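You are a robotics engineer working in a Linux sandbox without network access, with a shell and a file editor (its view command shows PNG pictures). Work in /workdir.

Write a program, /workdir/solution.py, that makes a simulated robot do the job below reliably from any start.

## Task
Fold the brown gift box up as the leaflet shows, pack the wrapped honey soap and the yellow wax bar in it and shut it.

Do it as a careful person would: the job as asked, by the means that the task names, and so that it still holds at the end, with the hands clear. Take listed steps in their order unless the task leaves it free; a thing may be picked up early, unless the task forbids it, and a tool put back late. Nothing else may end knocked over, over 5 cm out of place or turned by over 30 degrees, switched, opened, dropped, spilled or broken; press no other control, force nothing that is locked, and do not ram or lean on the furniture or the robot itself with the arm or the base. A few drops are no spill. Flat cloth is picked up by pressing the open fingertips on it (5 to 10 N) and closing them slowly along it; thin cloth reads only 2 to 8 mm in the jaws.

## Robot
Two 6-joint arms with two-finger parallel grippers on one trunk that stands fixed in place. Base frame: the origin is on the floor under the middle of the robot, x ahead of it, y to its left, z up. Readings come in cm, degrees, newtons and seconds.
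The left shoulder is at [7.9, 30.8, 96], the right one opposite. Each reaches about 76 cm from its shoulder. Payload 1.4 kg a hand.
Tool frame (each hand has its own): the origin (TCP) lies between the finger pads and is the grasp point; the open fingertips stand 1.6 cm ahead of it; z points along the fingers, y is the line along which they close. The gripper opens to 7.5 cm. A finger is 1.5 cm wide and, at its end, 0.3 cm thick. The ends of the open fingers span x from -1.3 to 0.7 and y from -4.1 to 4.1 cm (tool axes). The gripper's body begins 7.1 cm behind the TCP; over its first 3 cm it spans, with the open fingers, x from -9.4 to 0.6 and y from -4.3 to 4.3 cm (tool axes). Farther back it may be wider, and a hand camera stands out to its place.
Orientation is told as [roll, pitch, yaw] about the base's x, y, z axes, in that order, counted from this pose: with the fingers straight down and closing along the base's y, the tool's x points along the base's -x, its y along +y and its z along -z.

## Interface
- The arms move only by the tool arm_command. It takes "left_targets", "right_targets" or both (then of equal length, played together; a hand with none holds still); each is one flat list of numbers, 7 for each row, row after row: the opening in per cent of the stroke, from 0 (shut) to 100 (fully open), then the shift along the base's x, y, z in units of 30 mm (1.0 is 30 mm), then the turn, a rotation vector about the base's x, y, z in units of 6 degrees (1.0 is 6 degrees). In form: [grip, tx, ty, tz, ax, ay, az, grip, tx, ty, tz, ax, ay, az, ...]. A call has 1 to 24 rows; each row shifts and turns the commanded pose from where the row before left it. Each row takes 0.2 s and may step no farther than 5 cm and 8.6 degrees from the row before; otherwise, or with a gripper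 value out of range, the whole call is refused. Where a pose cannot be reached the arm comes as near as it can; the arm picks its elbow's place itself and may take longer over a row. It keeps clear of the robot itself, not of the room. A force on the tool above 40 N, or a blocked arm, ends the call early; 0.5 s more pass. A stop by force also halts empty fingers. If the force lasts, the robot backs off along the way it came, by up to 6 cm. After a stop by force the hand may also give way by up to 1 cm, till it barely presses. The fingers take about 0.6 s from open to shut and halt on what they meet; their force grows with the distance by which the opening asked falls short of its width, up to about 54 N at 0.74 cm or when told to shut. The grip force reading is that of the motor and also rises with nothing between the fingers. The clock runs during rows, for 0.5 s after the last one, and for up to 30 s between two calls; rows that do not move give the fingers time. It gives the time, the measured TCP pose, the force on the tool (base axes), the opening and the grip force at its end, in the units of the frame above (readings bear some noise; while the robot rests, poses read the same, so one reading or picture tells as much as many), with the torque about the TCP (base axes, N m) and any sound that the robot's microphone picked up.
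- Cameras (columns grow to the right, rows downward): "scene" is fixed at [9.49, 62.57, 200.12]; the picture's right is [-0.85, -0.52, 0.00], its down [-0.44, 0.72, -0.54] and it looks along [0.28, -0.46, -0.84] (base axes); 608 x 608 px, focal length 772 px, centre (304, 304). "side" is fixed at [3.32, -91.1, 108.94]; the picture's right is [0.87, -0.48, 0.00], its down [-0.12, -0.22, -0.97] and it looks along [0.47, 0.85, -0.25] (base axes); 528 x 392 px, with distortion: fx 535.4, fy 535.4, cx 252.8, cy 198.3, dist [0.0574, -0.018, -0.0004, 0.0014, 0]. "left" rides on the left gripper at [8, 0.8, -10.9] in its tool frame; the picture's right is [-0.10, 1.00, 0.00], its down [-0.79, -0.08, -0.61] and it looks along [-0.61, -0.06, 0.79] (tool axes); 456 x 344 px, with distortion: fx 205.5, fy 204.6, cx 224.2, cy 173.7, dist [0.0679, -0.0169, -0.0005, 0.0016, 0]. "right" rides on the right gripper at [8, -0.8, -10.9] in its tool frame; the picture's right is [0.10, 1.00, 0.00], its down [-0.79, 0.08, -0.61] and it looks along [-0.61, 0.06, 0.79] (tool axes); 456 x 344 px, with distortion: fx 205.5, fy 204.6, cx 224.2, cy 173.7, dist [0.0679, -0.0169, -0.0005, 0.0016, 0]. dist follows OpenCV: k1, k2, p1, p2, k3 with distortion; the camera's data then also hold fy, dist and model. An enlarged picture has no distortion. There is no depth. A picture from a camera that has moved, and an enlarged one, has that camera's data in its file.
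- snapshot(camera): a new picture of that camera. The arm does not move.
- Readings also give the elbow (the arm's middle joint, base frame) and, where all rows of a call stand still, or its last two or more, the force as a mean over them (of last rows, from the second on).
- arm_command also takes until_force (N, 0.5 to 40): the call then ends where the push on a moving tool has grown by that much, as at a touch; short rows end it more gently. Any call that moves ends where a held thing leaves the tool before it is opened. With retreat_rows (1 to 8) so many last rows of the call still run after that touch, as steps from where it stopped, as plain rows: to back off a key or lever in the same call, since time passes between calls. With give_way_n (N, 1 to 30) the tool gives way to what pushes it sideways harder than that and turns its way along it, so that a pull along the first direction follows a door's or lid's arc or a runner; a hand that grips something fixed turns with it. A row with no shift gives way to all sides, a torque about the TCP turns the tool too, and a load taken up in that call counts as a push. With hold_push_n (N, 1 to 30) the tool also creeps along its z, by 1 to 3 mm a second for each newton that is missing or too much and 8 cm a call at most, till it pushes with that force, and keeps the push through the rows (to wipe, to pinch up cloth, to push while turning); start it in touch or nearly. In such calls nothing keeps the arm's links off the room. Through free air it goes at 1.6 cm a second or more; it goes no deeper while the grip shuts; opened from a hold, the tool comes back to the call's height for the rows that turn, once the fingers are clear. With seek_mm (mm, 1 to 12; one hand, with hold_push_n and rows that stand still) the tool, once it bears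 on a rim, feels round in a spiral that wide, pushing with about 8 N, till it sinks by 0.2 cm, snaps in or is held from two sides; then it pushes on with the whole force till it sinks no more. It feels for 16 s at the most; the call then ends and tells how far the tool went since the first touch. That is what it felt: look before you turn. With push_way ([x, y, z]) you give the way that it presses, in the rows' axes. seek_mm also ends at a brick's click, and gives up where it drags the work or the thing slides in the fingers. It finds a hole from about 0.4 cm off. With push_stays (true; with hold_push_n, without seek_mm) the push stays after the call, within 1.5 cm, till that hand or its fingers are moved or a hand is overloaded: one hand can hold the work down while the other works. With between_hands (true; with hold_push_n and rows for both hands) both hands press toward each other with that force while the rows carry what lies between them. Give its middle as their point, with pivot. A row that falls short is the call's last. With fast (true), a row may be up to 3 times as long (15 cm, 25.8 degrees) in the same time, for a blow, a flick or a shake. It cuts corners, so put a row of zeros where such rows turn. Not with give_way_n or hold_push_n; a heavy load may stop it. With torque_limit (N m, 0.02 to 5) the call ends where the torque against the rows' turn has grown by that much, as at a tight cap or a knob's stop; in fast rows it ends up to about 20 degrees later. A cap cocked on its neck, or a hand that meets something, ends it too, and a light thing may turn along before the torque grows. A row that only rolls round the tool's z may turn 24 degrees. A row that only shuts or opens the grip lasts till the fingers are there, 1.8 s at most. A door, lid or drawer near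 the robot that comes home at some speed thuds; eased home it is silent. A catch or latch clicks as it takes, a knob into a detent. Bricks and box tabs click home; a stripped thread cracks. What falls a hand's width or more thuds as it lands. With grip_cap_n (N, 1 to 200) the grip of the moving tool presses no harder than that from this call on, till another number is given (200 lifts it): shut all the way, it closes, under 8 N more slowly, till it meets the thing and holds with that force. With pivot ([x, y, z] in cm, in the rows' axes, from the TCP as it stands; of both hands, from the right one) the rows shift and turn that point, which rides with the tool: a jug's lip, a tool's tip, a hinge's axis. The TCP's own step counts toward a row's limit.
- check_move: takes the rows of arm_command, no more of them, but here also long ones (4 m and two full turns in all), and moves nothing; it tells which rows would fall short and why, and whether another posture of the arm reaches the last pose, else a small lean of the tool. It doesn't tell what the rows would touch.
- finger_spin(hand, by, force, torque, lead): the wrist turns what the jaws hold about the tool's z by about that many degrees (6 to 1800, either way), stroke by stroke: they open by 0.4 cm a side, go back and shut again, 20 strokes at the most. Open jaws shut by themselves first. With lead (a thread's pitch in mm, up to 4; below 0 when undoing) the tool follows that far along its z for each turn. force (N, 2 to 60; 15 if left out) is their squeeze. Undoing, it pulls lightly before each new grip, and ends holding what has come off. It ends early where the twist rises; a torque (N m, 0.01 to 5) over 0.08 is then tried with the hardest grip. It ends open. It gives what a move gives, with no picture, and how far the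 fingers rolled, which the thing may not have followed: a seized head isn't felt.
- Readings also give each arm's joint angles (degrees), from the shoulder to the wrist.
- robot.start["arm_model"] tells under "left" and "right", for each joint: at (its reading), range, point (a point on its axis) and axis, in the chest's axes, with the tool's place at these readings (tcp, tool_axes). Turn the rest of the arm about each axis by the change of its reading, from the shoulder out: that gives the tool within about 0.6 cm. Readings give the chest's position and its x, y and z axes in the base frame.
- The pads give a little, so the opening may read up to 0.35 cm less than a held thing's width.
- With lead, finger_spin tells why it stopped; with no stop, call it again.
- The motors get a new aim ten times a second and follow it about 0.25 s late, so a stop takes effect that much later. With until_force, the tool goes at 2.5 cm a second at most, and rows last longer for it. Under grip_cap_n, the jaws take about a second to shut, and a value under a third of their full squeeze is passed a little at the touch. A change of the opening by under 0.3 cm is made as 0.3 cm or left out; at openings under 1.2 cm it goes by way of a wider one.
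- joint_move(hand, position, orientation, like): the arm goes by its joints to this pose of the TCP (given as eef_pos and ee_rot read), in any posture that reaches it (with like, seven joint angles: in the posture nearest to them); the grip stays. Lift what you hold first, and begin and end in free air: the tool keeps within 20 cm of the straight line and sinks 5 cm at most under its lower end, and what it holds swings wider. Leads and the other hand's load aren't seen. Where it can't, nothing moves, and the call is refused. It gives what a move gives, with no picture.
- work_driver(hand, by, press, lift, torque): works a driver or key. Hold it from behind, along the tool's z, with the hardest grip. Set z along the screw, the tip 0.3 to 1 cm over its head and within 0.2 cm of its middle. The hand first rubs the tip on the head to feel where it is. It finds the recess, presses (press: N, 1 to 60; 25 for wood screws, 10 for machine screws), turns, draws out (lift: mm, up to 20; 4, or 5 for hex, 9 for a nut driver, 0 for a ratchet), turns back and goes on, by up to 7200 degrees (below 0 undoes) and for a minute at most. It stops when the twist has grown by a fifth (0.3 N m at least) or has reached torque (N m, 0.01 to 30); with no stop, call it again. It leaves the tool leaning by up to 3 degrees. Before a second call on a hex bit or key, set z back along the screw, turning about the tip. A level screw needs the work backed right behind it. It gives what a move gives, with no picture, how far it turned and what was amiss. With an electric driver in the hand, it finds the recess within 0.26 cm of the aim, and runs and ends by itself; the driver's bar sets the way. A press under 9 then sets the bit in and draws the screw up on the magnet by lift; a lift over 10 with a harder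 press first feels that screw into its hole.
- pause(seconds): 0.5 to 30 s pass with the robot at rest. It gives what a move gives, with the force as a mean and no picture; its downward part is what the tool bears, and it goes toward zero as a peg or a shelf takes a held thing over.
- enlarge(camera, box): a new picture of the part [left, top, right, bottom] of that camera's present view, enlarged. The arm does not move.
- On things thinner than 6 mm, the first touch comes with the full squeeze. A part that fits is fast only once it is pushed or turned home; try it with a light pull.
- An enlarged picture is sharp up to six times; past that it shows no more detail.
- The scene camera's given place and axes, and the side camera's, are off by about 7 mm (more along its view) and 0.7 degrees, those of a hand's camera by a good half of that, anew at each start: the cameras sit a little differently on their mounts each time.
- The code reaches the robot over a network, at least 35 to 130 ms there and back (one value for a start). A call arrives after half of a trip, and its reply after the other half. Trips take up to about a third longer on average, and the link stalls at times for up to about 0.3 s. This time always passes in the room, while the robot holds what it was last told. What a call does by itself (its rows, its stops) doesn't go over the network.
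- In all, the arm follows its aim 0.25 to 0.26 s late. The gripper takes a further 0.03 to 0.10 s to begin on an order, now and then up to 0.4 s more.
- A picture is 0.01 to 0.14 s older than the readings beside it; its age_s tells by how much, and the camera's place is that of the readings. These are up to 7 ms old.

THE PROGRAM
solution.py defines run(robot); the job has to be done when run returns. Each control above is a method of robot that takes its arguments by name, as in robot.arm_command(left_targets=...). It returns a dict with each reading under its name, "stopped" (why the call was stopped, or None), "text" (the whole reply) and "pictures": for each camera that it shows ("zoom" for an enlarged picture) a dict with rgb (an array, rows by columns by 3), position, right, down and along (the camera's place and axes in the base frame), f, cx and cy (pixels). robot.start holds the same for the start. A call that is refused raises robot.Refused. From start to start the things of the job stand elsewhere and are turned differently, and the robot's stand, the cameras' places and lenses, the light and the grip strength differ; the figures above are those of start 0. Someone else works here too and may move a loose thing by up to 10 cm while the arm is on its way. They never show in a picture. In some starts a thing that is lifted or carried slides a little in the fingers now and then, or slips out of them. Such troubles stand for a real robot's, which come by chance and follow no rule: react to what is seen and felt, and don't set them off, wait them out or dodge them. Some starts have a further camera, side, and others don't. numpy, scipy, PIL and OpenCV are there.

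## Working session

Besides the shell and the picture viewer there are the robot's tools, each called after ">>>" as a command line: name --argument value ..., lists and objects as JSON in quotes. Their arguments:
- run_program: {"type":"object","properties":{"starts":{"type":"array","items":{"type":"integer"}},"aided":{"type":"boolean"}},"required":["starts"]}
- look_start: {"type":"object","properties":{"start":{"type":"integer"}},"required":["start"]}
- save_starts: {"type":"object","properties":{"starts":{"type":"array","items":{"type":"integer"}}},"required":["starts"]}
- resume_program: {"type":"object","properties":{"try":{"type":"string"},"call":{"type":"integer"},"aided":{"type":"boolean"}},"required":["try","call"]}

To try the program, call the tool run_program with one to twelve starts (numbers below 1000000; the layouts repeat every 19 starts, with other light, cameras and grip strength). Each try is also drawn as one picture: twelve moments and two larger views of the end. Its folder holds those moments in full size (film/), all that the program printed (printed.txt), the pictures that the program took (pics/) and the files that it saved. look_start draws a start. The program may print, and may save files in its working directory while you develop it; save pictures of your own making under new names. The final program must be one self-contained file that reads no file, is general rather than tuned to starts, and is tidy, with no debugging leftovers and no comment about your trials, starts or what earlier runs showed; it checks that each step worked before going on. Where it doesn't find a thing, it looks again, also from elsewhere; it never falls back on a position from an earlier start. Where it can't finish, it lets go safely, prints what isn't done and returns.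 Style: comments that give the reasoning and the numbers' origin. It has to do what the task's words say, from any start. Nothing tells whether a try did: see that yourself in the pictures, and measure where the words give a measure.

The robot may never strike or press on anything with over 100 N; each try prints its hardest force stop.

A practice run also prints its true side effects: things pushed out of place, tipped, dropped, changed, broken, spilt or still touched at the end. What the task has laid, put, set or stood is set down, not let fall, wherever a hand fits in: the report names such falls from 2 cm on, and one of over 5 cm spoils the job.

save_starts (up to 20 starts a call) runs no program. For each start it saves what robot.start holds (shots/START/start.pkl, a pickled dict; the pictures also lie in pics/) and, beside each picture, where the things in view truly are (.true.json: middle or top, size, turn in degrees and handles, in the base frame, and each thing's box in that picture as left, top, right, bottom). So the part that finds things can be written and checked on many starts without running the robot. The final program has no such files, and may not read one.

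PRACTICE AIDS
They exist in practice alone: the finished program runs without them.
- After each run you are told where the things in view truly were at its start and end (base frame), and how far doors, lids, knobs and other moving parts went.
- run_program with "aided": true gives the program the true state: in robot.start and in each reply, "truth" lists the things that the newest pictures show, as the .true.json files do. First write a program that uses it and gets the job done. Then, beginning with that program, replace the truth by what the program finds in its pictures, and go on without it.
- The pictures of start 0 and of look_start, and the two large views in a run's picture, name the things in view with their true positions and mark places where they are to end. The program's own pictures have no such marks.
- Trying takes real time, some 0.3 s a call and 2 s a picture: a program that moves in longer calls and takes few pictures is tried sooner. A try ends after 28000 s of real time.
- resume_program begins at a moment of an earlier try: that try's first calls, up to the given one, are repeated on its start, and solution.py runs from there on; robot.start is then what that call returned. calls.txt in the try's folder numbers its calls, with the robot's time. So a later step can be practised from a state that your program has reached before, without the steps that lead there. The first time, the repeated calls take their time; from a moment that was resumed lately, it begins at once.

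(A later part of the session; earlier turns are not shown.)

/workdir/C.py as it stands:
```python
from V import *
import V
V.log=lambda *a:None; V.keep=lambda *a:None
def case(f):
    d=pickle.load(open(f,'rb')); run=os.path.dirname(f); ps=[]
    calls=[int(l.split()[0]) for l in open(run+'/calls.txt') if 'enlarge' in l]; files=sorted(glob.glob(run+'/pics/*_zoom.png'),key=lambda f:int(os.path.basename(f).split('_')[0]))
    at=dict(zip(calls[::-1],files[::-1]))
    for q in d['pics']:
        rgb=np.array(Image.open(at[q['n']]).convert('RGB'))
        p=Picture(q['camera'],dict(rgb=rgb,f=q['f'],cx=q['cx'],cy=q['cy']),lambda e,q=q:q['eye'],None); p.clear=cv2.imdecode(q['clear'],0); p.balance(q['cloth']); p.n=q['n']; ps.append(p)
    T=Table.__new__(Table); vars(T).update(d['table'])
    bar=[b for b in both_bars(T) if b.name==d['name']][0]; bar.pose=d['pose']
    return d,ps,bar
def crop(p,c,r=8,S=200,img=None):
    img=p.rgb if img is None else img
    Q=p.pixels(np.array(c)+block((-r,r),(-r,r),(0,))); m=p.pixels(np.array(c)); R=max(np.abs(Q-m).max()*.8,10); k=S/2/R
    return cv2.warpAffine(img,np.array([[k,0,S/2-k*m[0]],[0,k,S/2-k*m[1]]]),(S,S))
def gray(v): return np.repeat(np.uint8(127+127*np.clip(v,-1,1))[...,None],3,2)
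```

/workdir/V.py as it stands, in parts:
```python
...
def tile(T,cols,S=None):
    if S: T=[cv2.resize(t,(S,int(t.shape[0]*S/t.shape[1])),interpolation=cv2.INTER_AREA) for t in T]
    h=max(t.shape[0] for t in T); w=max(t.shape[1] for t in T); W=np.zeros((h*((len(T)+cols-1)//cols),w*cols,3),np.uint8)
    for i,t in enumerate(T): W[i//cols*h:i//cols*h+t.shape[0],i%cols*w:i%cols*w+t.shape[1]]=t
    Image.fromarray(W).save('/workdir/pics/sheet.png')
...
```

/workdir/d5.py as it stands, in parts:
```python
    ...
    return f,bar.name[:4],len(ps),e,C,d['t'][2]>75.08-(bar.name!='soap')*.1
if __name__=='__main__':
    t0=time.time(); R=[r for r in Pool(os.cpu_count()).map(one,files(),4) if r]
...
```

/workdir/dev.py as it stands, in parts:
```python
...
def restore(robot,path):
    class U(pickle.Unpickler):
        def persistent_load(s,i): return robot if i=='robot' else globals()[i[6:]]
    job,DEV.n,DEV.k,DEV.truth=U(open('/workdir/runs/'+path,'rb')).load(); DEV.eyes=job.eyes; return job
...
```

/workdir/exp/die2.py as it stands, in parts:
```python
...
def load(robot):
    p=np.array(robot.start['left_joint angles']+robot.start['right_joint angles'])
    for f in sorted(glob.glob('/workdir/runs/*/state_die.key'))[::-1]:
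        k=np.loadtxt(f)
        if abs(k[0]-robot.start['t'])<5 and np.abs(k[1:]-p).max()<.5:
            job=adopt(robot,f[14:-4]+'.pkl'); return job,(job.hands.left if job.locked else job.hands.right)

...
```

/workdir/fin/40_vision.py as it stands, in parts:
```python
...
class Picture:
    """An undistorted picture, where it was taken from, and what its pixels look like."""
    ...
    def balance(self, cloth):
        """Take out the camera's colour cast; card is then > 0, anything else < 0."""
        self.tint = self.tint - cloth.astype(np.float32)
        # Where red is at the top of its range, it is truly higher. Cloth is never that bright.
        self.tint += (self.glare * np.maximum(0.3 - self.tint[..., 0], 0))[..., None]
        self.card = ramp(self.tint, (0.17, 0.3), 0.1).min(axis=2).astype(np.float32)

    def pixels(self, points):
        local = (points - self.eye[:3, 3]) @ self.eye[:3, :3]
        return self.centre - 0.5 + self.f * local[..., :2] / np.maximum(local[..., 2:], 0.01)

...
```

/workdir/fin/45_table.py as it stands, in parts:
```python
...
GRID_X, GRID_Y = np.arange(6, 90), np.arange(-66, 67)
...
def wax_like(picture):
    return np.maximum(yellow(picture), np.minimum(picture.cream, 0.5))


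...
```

```bash
cd /workdir && for s in 373 377; do echo == $s; sed -n '/MARK tray/,/MARK packed/p' runs/124_start$s/log.txt | cut -c1-170 | sed 's/ [RL]\(frea\|baea\|ou\)=\(89\|90\|91\)//g'; done
```

```text
== 373
MARK tray call 441 t 739.20 cpu 32 MB 279
STEP pack the soap and the wax bar 0
bar89 c444 soap l q0.91 at 51.8 47.2 1.0 99 (err 0.0 0.9 0.0 -1)
fit90 c457 lrs q0.92/437 box 38.5 0.0 -89 (err 0.3 0.4 -0)
fit91 c472 lrs q0.97/647 box 38.4 0.1 -89 (err 0.2 0.5 -0)
bar93 c474 soap slr q0.91 at 39.1 2.6 1.3 179 (err 0.2 0.5 0.0 -2)
fit94 c477 lrs q0.98/644 box 38.4 0.0 -89 (err 0.2 0.4 -0)
STEP pack the soap and the wax bar 1
bar96 c480 wax  r q0.43 at 39.8 -39.0 0.8 -178 (err -0.3 0.2 0.0 1)
bar97 c480 wax  r q0.39 at 43.9 -38.5 0.8 7 (err 3.8 0.7 0.0 6)
bar99 c483 wax  s q0.41 at 42.5 -39.9 0.8 -177 (err 2.4 -0.7 0.0 2)
bar100 c483 wax  s q0.86 at 46.4 -40.4 0.8 -11 (err 6.2 -1.1 0.0 -12)
bar102 c488 wax  r q0.36 at 42.6 -39.1 0.8 170 (err 2.5 0.1 0.0 -11)
bar103 c488 wax  r q0.49 at 39.7 -39.0 0.8 178 (err -0.4 0.2 0.0 -3)
bar105 c491 wax  s q0.81 at 44.7 -42.0 0.8 113 (err 4.6 -2.8 0.0 -68)
bar107 c496 wax  r q0.55 at 42.8 -38.5 0.8 115 (err 2.7 0.7 0.0 -66)
bar108 c496 wax  r q0.80 at 40.6 -36.2 0.8 134 (err 0.5 3.0 0.0 -47)
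bar110 c499 wax  r q0.43 at 42.6 -38.2 0.8 137 (err 2.5 1.0 0.0 -44)
bar111 c499 wax  r q0.51 at 39.9 -37.8 0.8 170 (err -0.2 1.5 0.0 -11)
bar113 c502 wax  s q0.37 at 43.2 -39.2 0.8 135 (err 3.1 -0.0 0.0 -46)
bar114 c502 wax  s q0.68 at 45.8 -40.2 0.8 -12 (err 5.6 -1.0 0.0 -13)
bar115 c502 wax  s q0.78 at 42.9 -41.9 0.8 57 (err 2.8 -2.6 0.0 56)
bar116 c502 wax  s q0.00 at 80.5 40.7 0.8 92 (err 40.4 79.9 0.0 -89)
MISHAP 504 the wax bar could not be gripped
PEEK mishap 507 38.2 -0.4 -89.0 0.0 Rto=83 Rin=96 Lto=82 Lin=97
fit117 c516 lrs q0.98/647 box 38.5 -0.0 -89 (err 0.3 0.4 -0)
bar119 c519 wax  r q0.23 at 42.3 -40.3 0.8 60 (err 2.2 -1.1 0.0 59)
bar120 c519 wax  r q0.29 at 44.5 -35.8 0.8 52 (err 4.4 3.4 0.0 51)
bar122 c522 wax  s q0.80 at 42.6 -42.0 0.8 61 (err 2.5 -2.8 0.0 60)
bar123 c522 wax  s q0.79 at 42.3 -41.6 0.8 51 (err 2.2 -2.4 0.0 50)
fit124 c528 lrs q0.96/649 box 38.4 0.1 -89 (err 0.2 0.5 -0)
bar126 c530 soap slr q0.90 at 39.1 2.6 1.3 -180 (err 0.2 0.5 0.0 -1)
STEP pack the soap and the wax bar 2
bar128 c533 wax  r q0.35 at 42.8 -39.1 0.8 60 (err 2.7 0.1 0.0 59)
bar129 c533 wax  r q0.87 at 39.8 -39.8 0.8 4 (err -0.3 -0.5 0.0 3)
bar131 c536 wax  r q0.97 at 39.8 -39.3 0.8 2 (err -0.3 -0.1 0.0 1)
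fit132 c549 lrs q0.93/445 box 38.5 0.0 -89 (err 0.3 0.4 0)
fit133 c564 lrs q0.94/627 box 38.5 0.0 -89 (err 0.2 0.4 0)
bar135 c566 soap srl q0.94 at 39.1 3.0 1.3 -179 (err 0.1 0.9 0.0 -0)
bar137 c566 wax  srl q0.87 at 39.5 -3.4 1.1 1 (err 0.2 0.3 0.0 1)
fit138 c569 lrs q0.98/641 box 38.5 -0.0 -89 (err 0.2 0.4 0)
MARK packed call 569 t 869.20 cpu 37 MB 279
== 377
MARK tray call 460 t 769.00 cpu 33 MB 278
STEP pack the soap and the wax bar 0
bar94 c463 soap l q0.99 at 40.2 38.6 1.0 0 (err -1.2 0.1 0.0 0)
fit95 c476 lrs q0.74/310 box 37.6 0.2 -89 (err -1.2 -0.1 -0)
fit96 c476 lrs q0.74/310 box 37.6 0.2 -89 (err -1.2 -0.1 -0)
fit97 c476 lrs q0.74/310 box 37.6 0.2 -89 (err -1.2 -0.1 -0)
fit98 c491 lrs q0.89/559 box 37.6 0.2 -89 (err -1.2 -0.1 -0)
bar100 c493 soap lrs q0.92 at 38.1 2.8 1.3 1 (err -1.2 -0.1 0.0 1)
fit101 c496 lrs q0.87/471 box 37.6 0.2 -89 (err -1.2 -0.1 -0)
STEP pack the soap and the wax bar 1
bar103 c499 wax  r q1.00 at 39.9 -39.2 0.8 -0 (err -1.3 -0.5 0.0 1)
bar105 c508 wax  r q0.00 at 43.8 -39.1 0.8 -1 (err 8.2 6.9 0.0 -1)
bar106 c508 wax  r q0.00 at 28.1 -41.9 0.8 34 (err -7.5 4.1 0.0 34)
bar109 c513 wax  r q0.00 at 38.9 -43.0 0.8 -3 (err 3.3 3.0 0.0 -3)
bar111 c515 wax  rr q0.00 at 36.0 -42.8 0.8 -5 (err 0.4 3.2 0.0 -5)
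bar112 c515 wax  s q0.00 at 33.6 27.9 0.8 14 (err -2.0 73.8 0.0 14)
bar114 c517 wax  rrr q-0.01 at 36.0 -43.1 0.8 -5 (err 0.4 2.9 0.0 -5)
bar115 c517 wax  r q0.00 at 15.1 -1.9 0.8 -35 (err -20.5 44.1 0.0 -35)
fit116 c524 lrs q0.84/442 box 37.6 0.2 -89 (err -1.2 -0.1 -0) lid=4[-1]
bar118 c526 wax  rlr q0.01 at 36.0 -43.1 0.8 -1 (err 0.4 2.9 0.0 -1)
bar119 c526 wax  l q0.00 at 72.1 35.1 0.8 -35 (err 36.5 81.1 0.0 -35)
bar121 c528 wax  rlr q0.01 at 36.0 -43.1 0.8 -1 (err 0.4 2.9 0.0 -1)
bar122 c528 wax  lr q0.00 at 75.1 36.1 0.8 25 (err 39.5 82.1 0.0 25)
bar123 c528 wax  l q0.00 at 71.1 35.1 0.8 -20 (err 35.5 81.1 0.0 -20)
bar125 c530 wax  rlr q0.01 at 36.0 -43.1 0.8 -1 (err 0.4 2.9 0.0 -1)
bar126 c530 wax  lr q0.00 at 83.2 57.2 0.8 55 (err 47.6 103.2 0.0 55)
bar127 c530 wax  rr q0.00 at 64.9 -23.3 0.8 17 (err 29.3 22.7 0.0 17)
bar128 c530 wax  llr q0.00 at 68.8 22.1 0.8 -20 (err 33.2 68.2 0.0 -20)
bar129 c530 wax  llr q0.00 at 64.9 22.6 0.8 -20 (err 29.3 68.7 0.0 -20)
bar130 c530 wax  lr q0.87 at 33.8 -44.9 0.8 46 (err -1.8 1.1 0.0 46)
bar132 c535 wax  r q0.54 at 33.5 -47.0 0.8 37 (err -2.1 -1.0 0.0 37)
bar133 c535 wax  r q0.00 at 51.9 -38.7 0.8 26 (err 16.3 7.3 0.0 26)
bar134 c535 wax  r q0.00 at 37.8 -26.1 0.8 67 (err 2.2 19.9 0.0 67)
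bar135 c535 wax  r q0.00 at 17.1 -41.9 0.8 79 (err -18.5 4.1 0.0 79)
bar136 c535 wax  r q0.00 at 47.9 -30.1 0.8 46 (err 12.3 15.9 0.0 46)
bar138 c538 wax  r q0.75 at 34.2 -46.6 0.8 23 (err -1.4 -0.6 0.0 23)
bar140 c541 wax  r q0.94 at 34.5 -46.5 0.8 11 (err -1.1 -0.5 0.0 11)
MISHAP 541 the wax bar could not be gripped
PEEK mishap 544 38.8 0.3 -89.0 0.0 tuck=16 Rto=82 Lto=81 Lin=98
fit141 c554 lrs q0.87/469 box 37.6 0.2 -89 (err -1.2 -0.1 -0)
bar143 c557 wax  r q1.00 at 34.2 -46.4 0.8 2 (err -1.4 -0.4 0.0 2)
fit144 c561 lrs q0.88/564 box 37.7 0.2 -89 (err -1.1 -0.1 -0)
bar146 c563 soap lrs q0.92 at 38.1 2.8 1.3 -0 (err -1.2 -0.1 0.0 -0)
STEP pack the soap and the wax bar 2
bar148 c566 wax  r q1.00 at 34.5 -46.7 0.8 0 (err -1.1 -0.7 0.0 0)
fit149 c579 lrs q0.88/268 box 37.7 0.2 -89 (err -1.1 -0.1 0)
fit150 c594 lrs q0.85/449 box 37.6 0.2 -89 (err -1.2 -0.1 0) lid=4[-1]
bar152 c596 soap rl q0.96 at 38.2 2.9 1.3 -0 (err -1.1 0.0 0.0 -0)
bar154 c596 wax  rl q0.90 at 38.3 -3.5 1.1 -0 (err -1.0 -0.2 0.0 -1)
fit155 c599 lrs q0.87/465 box 37.6 0.2 -89 (err -1.2 -0.1 -0)
MARK packed call 599 t 926.50 cpu 40 MB 278
```

```bash
cd /workdir && python3 - <<'E'
from V import *
import os
def pic(run,n): return 'runs/%s/pics/%s'%(run,sorted(f for f in os.listdir('runs/%s/pics'%run) if f.endswith('zoom.png'))[n])
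for run,ids in (('124_start373',(95,98,101,130)),('124_start377',(104,110,131,142))):
    for k in ids:
        d=pickle.load(open('runs/%s/find%03d.pkl'%(run,k),'rb')); print(run,k,d['n'],[(p['camera'],p['n']) for p in d['pics']],d['t'])
print(sorted(os.listdir('runs/124_start373/pics'))[300:306])
E
ls *.py | tr '\n' ' '; grep -l "find%03d\|find\*" *.py
```

```text
124_start373 95 480 [('right', 480)] [  40.1  -39.2   74.8 -179.     0. ]
124_start373 98 483 [('scene', 483)] [  40.1  -39.2   74.8 -179.     0. ]
124_start373 101 488 [('right', 488)] [  40.1  -39.2   74.8 -179.     0. ]
124_start373 130 536 [('right', 536)] [  40.1  -39.2   74.8 -179.     0. ]
124_start377 104 508 [('right', 508)] [ 35.6 -46.   74.8   0.    0. ]
124_start377 110 515 [('scene', 511), ('right', 513), ('right', 515)] [ 35.6 -46.   74.8   0.    0. ]
124_start377 131 535 [('right', 535)] [ 35.6 -46.   74.8   0.    0. ]
124_start377 142 557 [('right', 557)] [ 35.6 -46.   74.8   0.    0. ]
['518_zoom.json', '518_zoom.png', '519_zoom.json', '519_zoom.png', '520_zoom.json', '520_zoom.png']
C.py G.py L.py V.py a1.py a10.py a11.py a12.py a2.py a3.py a4.py a5.py a6.py a7.py a8.py a9.py b1.py b2.py b3.py b4.py b5.py b6.py b7.py c1.py c2.py c3.py c4.py c5.py d1.py d2.py d3.py d4.py d5.py d6.py dev.py e1.py ed.py exp_adopt.py exp_lid.py gm.py outl.py p.py rect.py sheet.py solution.py t1.py t2.py t3.py top.py c1.py
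c3.py
c4.py
c5.py
d3.py
d4.py
d5.py
dev.py
solution.py
```

```bash
cd /workdir && cat d5.py | head -40; cat > t4.py <<'E'
from V import *
def load(run,k):
    d=pickle.load(open('runs/%s/find%03d.pkl'%(run,k),'rb')); ps=[]
    for q in d['pics']:
        rgb=np.array(Image.open('runs/%s/pics/%03d_zoom.png'%(run,q['n'])).convert('RGB'))
        p=Picture(q['camera'],dict(rgb=rgb,f=q['f'],cx=q['cx'],cy=q['cy']),lambda e,q=q:q['eye'],None); p.clear=cv2.imdecode(q['clear'],0); p.balance(q['cloth']); ps.append(p)
    return d,ps
if __name__=='__main__':
    T=[]
    for run,ids in (('124_start373',(95,98,130)),('124_start377',(104,110,131))):
        for k in ids:
            d,ps=load(run,k); p=ps[-1]; im=p.rgb.copy(); im[p.clear==0]//=2
            c=p.pixels(d['t'][:3]); cv2.circle(im,(int(c[0]),int(c[1])),2,(255,0,0),-1)
            w=np.repeat(((wax_like(p)+1)*127).astype(np.uint8)[...,None],3,2)
            T+= [cv2.resize(im,(456,347)),cv2.resize(w,(456,347))]
    tile(T,4,350)
E
python3 t4.py
```

```text
# candidates of all saved finds with their features
from C import *
import re,sys
from multiprocessing import Pool
def files():
    fs=sorted(glob.glob('runs/08[5-9]_*/find*.pkl')+glob.glob('runs/09*/find*.pkl')+glob.glob('runs/1*/find*.pkl'))
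    return [f for f in fs if not (('085_start100' in f and int(f[-7:-4])>=135) or '092_start314' in f or ('089_start302' in f and int(f[-7:-4])>84))]
def one(f):
    d,ps,bar=case(f)
    if d['t'] is None: return None
    errs=re.findall(r'box .*?\(err (\S+) (\S+)',open(os.path.dirname(f)+'/log.txt').read()); off=np.median(np.array(errs[-30:],float),axis=0)
    C=[]
    def note(b,p,M,q): C.append((q,''.join(x.camera[0] for x in p),M[:2,3]-d['t'][:2]-off,wrap(yaw_of(M)-d['t'][3],180)))
    V.dev_bar=note; V.dev_find=lambda *a:None
    ok=bar.find(ps,d['shape'],d['within'])
    e=(bar.pose[:2,3]-d['t'][:2]-off,wrap(yaw_of(bar.pose)-d['t'][3],180)) if ok else None
    return f,bar.name[:4],len(ps),e,C,d['t'][2]>75.08-(bar.name!='soap')*.1
if __name__=='__main__':
    t0=time.time(); R=[r for r in Pool(os.cpu_count()).map(one,files(),4) if r]
    right=[];wrong=[];E={}
    for f,n,k,e,C,inside in R:
        for q,c,dp,da in C: (right if norm(dp)<1.8 and abs(da)<15 else wrong if norm(dp)>2.5 or abs(da)>25 else []).append((q,f[5:],n,c))
        if e is None: print(f[5:],n,k,'MISS',' '.join('%.2f%s%s'%(q,c,'*' if norm(dp)<1.8 and abs(da)<15 else '') for q,c,dp,da in C),'in'*bool(inside))
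        else:
            E.setdefault((n,bool(inside)),[]).append((norm(e[0]),abs(e[1])))
            if norm(e[0])>1.1 or abs(e[1])>6: print(f[5:],n,k,'OFF',e[0],'%.0f'%e[1],'q%.2f %s'%max(C,key=lambda c:c[0])[:2],'in'*bool(inside))
    print('right low',[('%.2f'%r[0],r[1][:-4],r[2],r[3]) for r in sorted(right)[:10]]); print('wrong high',[('%.2f'%r[0],r[1][:-4],r[2],r[3]) for r in sorted(wrong)[::-1][:10]])
    print('right q',np.percentile([r[0] for r in right],[2,10,50]))
    for k,v in E.items(): print(k,len(v),np.percentile(v,[50,90],axis=0).T.ravel())
    print(len(R),time.time()-t0)Traceback (most recent call last):
  File "/workdir/t4.py", line 12, in <module>
    d,ps=load(run,k); p=ps[-1]; im=p.rgb.copy(); im[p.clear==0]//=2
         ~~~~^^^^^^^
  File "/workdir/t4.py", line 5, in load
    rgb=np.array(Image.open('runs/%s/pics/%03d_zoom.png'%(run,q['n'])).convert('RGB'))
                 ~~~~~~~~~~^^^^^^^^^^^^^^^^^^^^^^^^^^^^^^^^^^^^^^^^^^^
    fp = builtins.open(filename, "rb")
FileNotFoundError: [Errno 2] No such file or directory: 'runs/124_start373/pics/480_zoom.png'
```

View /workdir/pics/sheet.png

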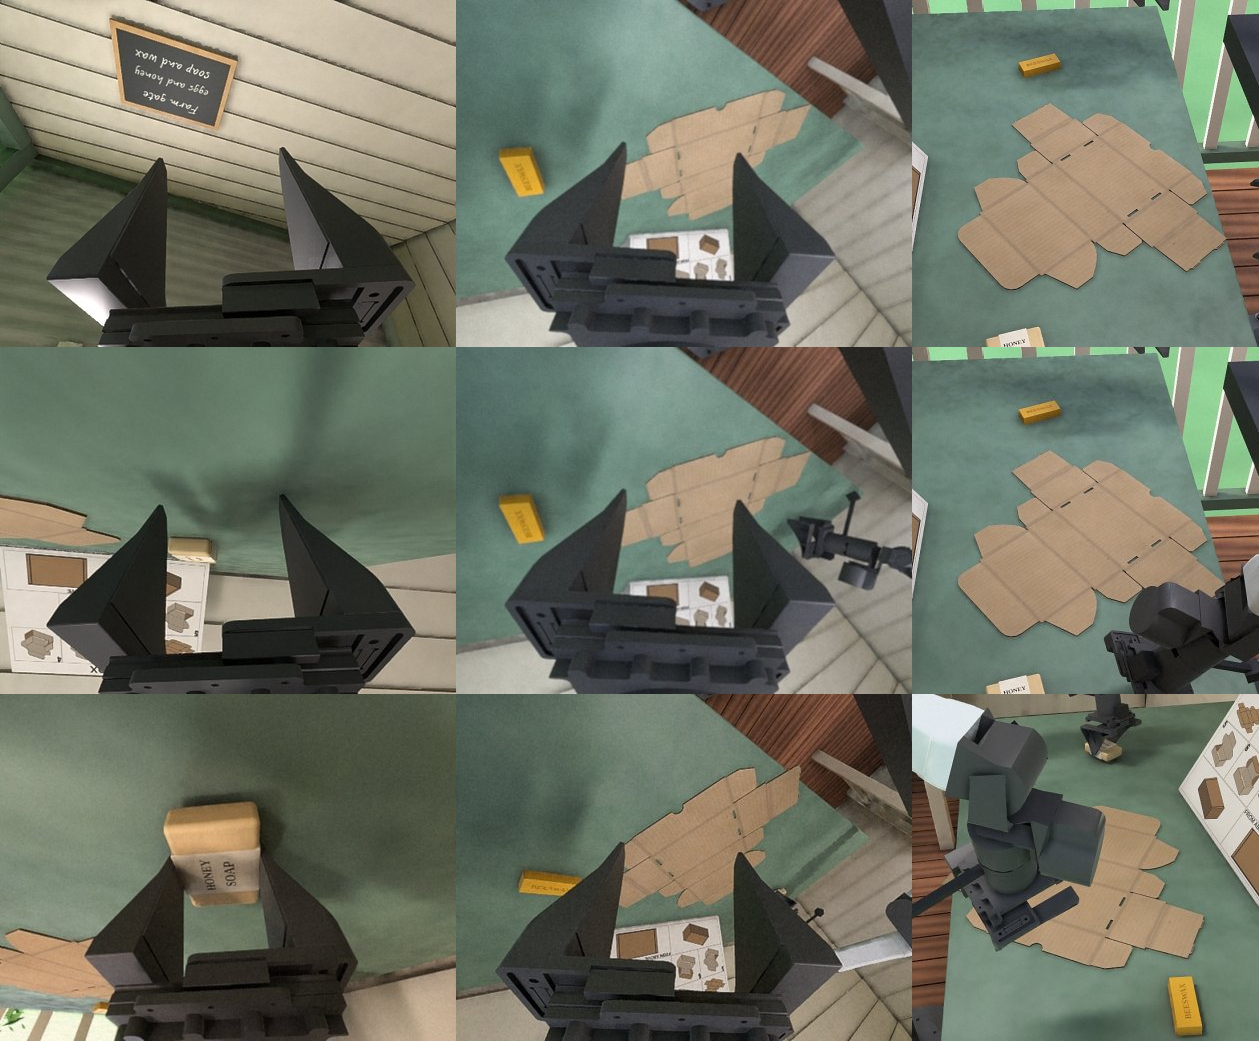

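```bash
cd /workdir && cat C.py; cat > t4.py <<'E'
from C import *
T=[]
for run,ids in (('124_start373',(95,98,130)),('124_start377',(104,110,131))):
    for k in ids:
        d,ps,bar=case('runs/%s/find%03d.pkl'%(run,k)); p=ps[-1]; im=p.rgb.copy(); im[p.clear==0]//=2
        c=p.pixels(d['t'][:3]); cv2.circle(im,(int(c[0]),int(c[1])),2,(255,0,0),-1)
        w=np.repeat(((wax_like(p)+1)*127).astype(np.uint8)[...,None],3,2)
        T+= [cv2.resize(im,(456,347)),cv2.resize(w,(456,347))]
tile(T,4,350)
E
python3 t4.py
```

```text
from V import *
import V
V.log=lambda *a:None; V.keep=lambda *a:None
def case(f):
    d=pickle.load(open(f,'rb')); run=os.path.dirname(f); ps=[]
    calls=[int(l.split()[0]) for l in open(run+'/calls.txt') if 'enlarge' in l]; files=sorted(glob.glob(run+'/pics/*_zoom.png'),key=lambda f:int(os.path.basename(f).split('_')[0]))
    at=dict(zip(calls[::-1],files[::-1]))
    for q in d['pics']:
        rgb=np.array(Image.open(at[q['n']]).convert('RGB'))
        p=Picture(q['camera'],dict(rgb=rgb,f=q['f'],cx=q['cx'],cy=q['cy']),lambda e,q=q:q['eye'],None); p.clear=cv2.imdecode(q['clear'],0); p.balance(q['cloth']); p.n=q['n']; ps.append(p)
    T=Table.__new__(Table); vars(T).update(d['table'])
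    bar=[b for b in both_bars(T) if b.name==d['name']][0]; bar.pose=d['pose']
    return d,ps,bar
def crop(p,c,r=8,S=200,img=None):
    img=p.rgb if img is None else img
    Q=p.pixels(np.array(c)+block((-r,r),(-r,r),(0,))); m=p.pixels(np.array(c)); R=max(np.abs(Q-m).max()*.8,10); k=S/2/R
    return cv2.warpAffine(img,np.array([[k,0,S/2-k*m[0]],[0,k,S/2-k*m[1]]]),(S,S))
def gray(v): return np.repeat(np.uint8(127+127*np.clip(v,-1,1))[...,None],3,2)
```

View /workdir/pics/sheet.png

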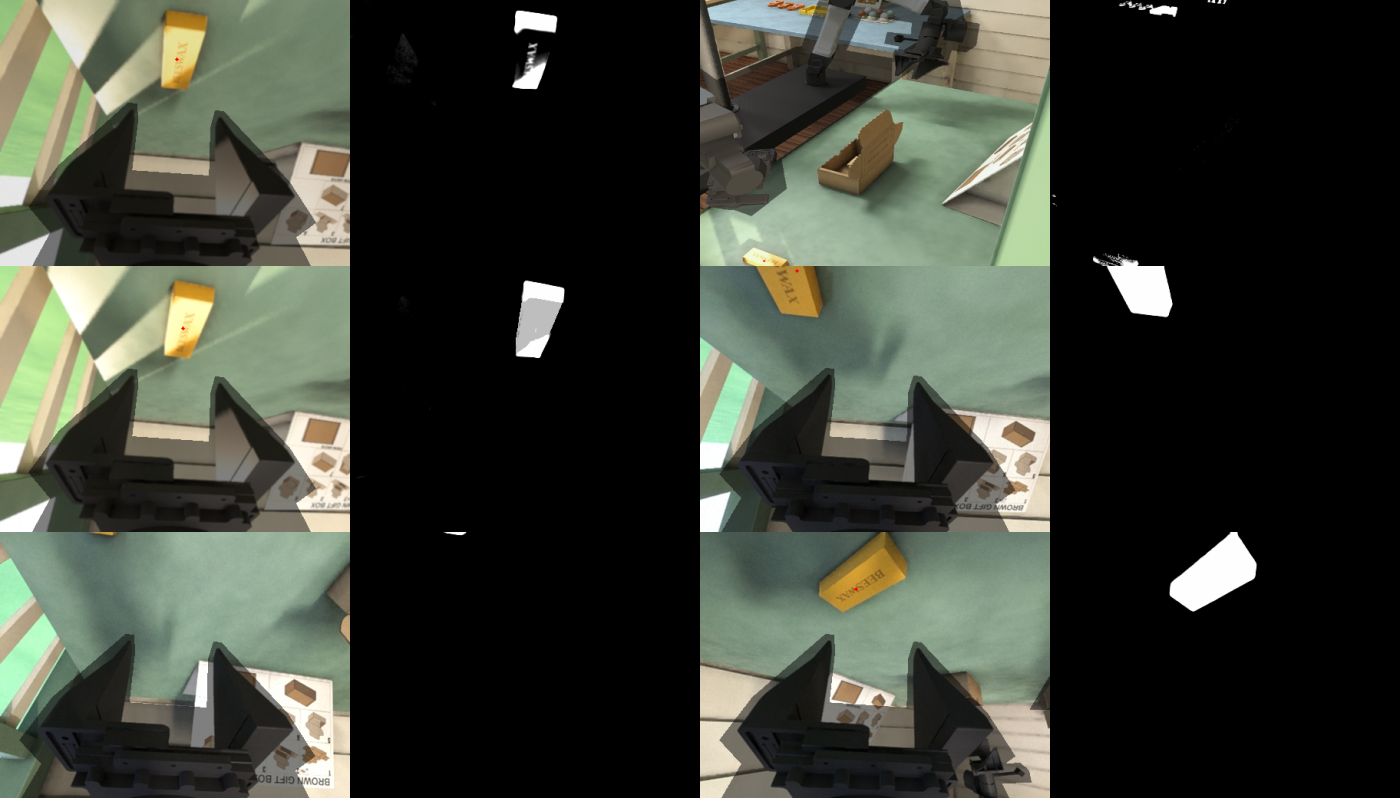

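```bash
cd /workdir && cat > t5.py <<'E'
from C import *
for k in (95,101,106,109,118,127,130):
    d,ps,bar=case('runs/124_start373/find%03d.pkl'%k); p=ps[-1]; c=p.pixels(d['t'][:3]+(0,-1,.85)).astype(int)
    print(k,p.rgb[c[1],c[0]],'top',np.percentile(p.rgb.reshape(-1,3),[99,99.9],axis=0).ravel(), p.tint[c[1],c[0]])
d,ps,bar=case('runs/124_start377/find104.pkl'); e=bar.table.edge; print(GRID_Y[e[30]>0][[0,-1]],bar.table.near_edge)
for f in sorted(glob.glob('runs/1[12][0-9]_*/state_A.pkl')):
    try: j=restore(None,f[5:]); e=j.table.edge; print(f[5:17],int(f[14:17])%19,GRID_Y[e[30]>0][[0,-1]],j.table.near_edge,end=' | ')
    except Exception as x: pass
E
python3 t5.py
```

```text
95 [229 217 135] top [231. 230. 230. 233. 231. 231.] [0.19 0.46]
101 [39 35 30] top [238. 237. 238. 240. 239. 239.] [0.22 0.17]
106 [246 246 192] top [247. 246. 245. 251. 247. 247.] [0.3  0.35]
109 [253 253 236] top [255. 255. 255. 255. 255. 255.] [0.3  0.18]
118 [214 213 155] top [214. 210. 189. 216. 214. 205.] [0.15 0.26]
127 [244 244 187] top [244. 240. 207. 246. 243. 232.] [0.3  0.37]
130 [255 255 189] top [255. 255. 255. 255. 255. 255.] [0.3 0.4]
[-45  57] 16
113_start346 4 [-66  48] 15 | 114_start341 18 [-56  63] 15 | 114_start344 2 [-66  52] 21 | 114_start348 6 [-51  66] 22 | 114_start349 7 [-57  62] 27 | 114_start350 8 [-46  63] 16 | 114_start352 10 [-56  62] 18 | 114_start354 12 [-66  66] 17 | 114_start355 13 [-56  62] 21 | 119_start344 2 [-66  52] 21 | 119_start356 14 [-52  66] 21 | 119_start357 15 [-48  66] 16 | 119_start359 17 [-61  57] 27 | 119_start360 18 [-56  65] 15 | 119_start361 0 [-66  52] 27 | 119_start362 1 [-66  52] 21 | 119_start363 2 [-66  53] 20 | 119_start364 3 [-62  57] 26 | 123_start358 16 [-61  58] 16 | 123_start361 0 [-66  52] 27 | 123_start364 3 [-62  57] 26 |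 123_start365 4 [-66  47] 15 | 123_start366 5 [-66  52] 27 | 123_start368 7 [-57  62] 27 | 123_start369 8 [-57  62] 16 | 123_start370 9 [-61  58] 17 | 123_start371 10 [-56  62] 16 | 124_start351 9 [-63  57] 17 | 124_start353 11 [-55  63] 25 | 124_start367 6 [-51  66] 22 | 124_start369 8 [-57  62] 16 | 124_start372 11 [-56  64] 25 | 124_start373 12 [-51  66] 17 | 124_start374 13 [-57  62] 21 | 124_start375 14 [-51  66] 20 | 124_start376 15 [-52  66] 16 | 124_start377 16 [-45  57] 16 | 
```

```bash
cd /workdir && sed -i "s/if not (('085_start100'/if os.path.exists(os.path.dirname(f)+'\/calls.txt') and not (('085_start100'/" d5.py && (time python3 d5.py > d5_before.txt 2>&1); tail -42 d5_before.txt | cut -c1-330
```

```text
119_start358/find030.pkl soap 25 MISS 0.53rrr 0.16rrr 0.01rrr -0.04rrr 0.00rll 
119_start358/find036.pkl soap 1 MISS 0.48l 0.45l 0.19l 0.00l 0.30l 
119_start358/find042.pkl soap 1 MISS  
119_start358/find095.pkl soap 25 OFF [ 27.75 -61.8 ] 88 q0.62 rrr 
119_start358/find103.pkl soap 1 MISS -0.02r 0.13r 0.04r 0.08r 
119_start358/find108.pkl soap 1 MISS  
119_start358/find109.pkl soap 2 MISS 0.00r 
119_start358/find111.pkl soap 3 OFF [ 31.5  -63.45] -2 q0.93 r 
119_start358/find144.pkl soap 25 OFF [ 30.1 -61.8] 88 q0.63 rrr 
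119_start358/find181.pkl soap 25 OFF [ 32.1 -61.8] -87 q0.67 rrr 
119_start358/find218.pkl soap 25 OFF [ 32.05 -61.9 ] -88 q0.68 rrr 
119_start358/find255.pkl soap 25 OFF [ 31.85 -61.7 ] -89 q0.68 rrr 
119_start362/find089.pkl soap 1 OFF [1.6  0.25] 0 q1.00 l 
124_start367/find092.pkl soap 1 OFF [-1.25  0.37] 1 q0.99 l 
124_start373/find095.pkl wax  1 MISS 0.43r* 0.39r 
124_start373/find098.pkl wax  1 OFF [ 6.05 -1.55] -12 q0.86 s 
124_start373/find101.pkl wax  1 MISS 0.36r 0.49r* 
124_start373/find104.pkl wax  1 OFF [ 4.4  -3.15] -68 q0.81 s 
124_start373/find106.pkl wax  1 OFF [0.35 2.55] -47 q0.80 r 
124_start373/find109.pkl wax  1 MISS 0.43r 0.51r* 
124_start373/find112.pkl wax  1 OFF [ 2.6  -3.05] 56 q0.78 s 
124_start373/find118.pkl wax  1 MISS 0.23r 0.29r 
124_start373/find121.pkl wax  1 OFF [ 2.3  -3.15] 60 q0.80 s 
124_start377/find104.pkl wax  1 MISS 0.00r 0.00r 
124_start377/find107.pkl wax  1 MISS  
124_start377/find108.pkl wax  2 MISS 0.00r 
124_start377/find110.pkl wax  3 MISS 0.00rr 0.00s 
124_start377/find113.pkl wax  4 MISS -0.01rrr 0.00r 
124_start377/find117.pkl wax  8 MISS 0.01rlr 0.00l 
124_start377/find120.pkl wax  9 MISS 0.01rlr 0.00lr 0.00l 
124_start377/find124.pkl wax  10 OFF [-0.7  1.2] 46 q0.87 lr 
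124_start377/find131.pkl wax  1 OFF [-1.05 -0.89] 37 q0.54 r 
124_start377/find137.pkl wax  1 OFF [-0.31 -0.54] 23 q0.75 r 
124_start377/find139.pkl wax  1 OFF [ 0.01 -0.4 ] 11 q0.94 r 
right low [('0.00', '092_start302/find038', 'wax ', 'l'), ('0.00', '092_start302/find038', 'wax ', 'l'), ('0.00', '092_start302/find170', 'soap', 'l'), ('0.00', '092_start302/find192', 'wax ', 'slr'), ('0.00', '092_start302/find192', 'wax ', 'srl'), ('0.11', '095_start322/find337', 'wax ', 'r'), ('0.15', '095_start322/find213', 
wrong high [('1.00', '103_start344/find036', 'wax ', 'r'), ('1.00', '096_start326/find095', 'wax ', 'r'), ('0.99', '103_start344/find034', 'wax ', 'r'), ('0.99', '103_start344/find028', 'wax ', 'srr'), ('0.99', '103_start344/find032', 'soap', 'l'), ('0.99', '103_start344/find030', 'soap', 'l'), ('0.95', '103_start344/find026', '
right q [0.27 0.88 0.99]
('soap', False) 400 [0.36 0.72 0.8  1.6 ]
('wax ', False) 452 [0.42 0.67 1.   2.2 ]
('soap', True) 188 [0.14 0.28 0.76 1.93]
('wax ', True) 100 [0.17 0.3  0.59 1.8 ]
1205 187.52758026123047
real	3m8.093s
user	5m56.046s
sys	0m6.550s
```

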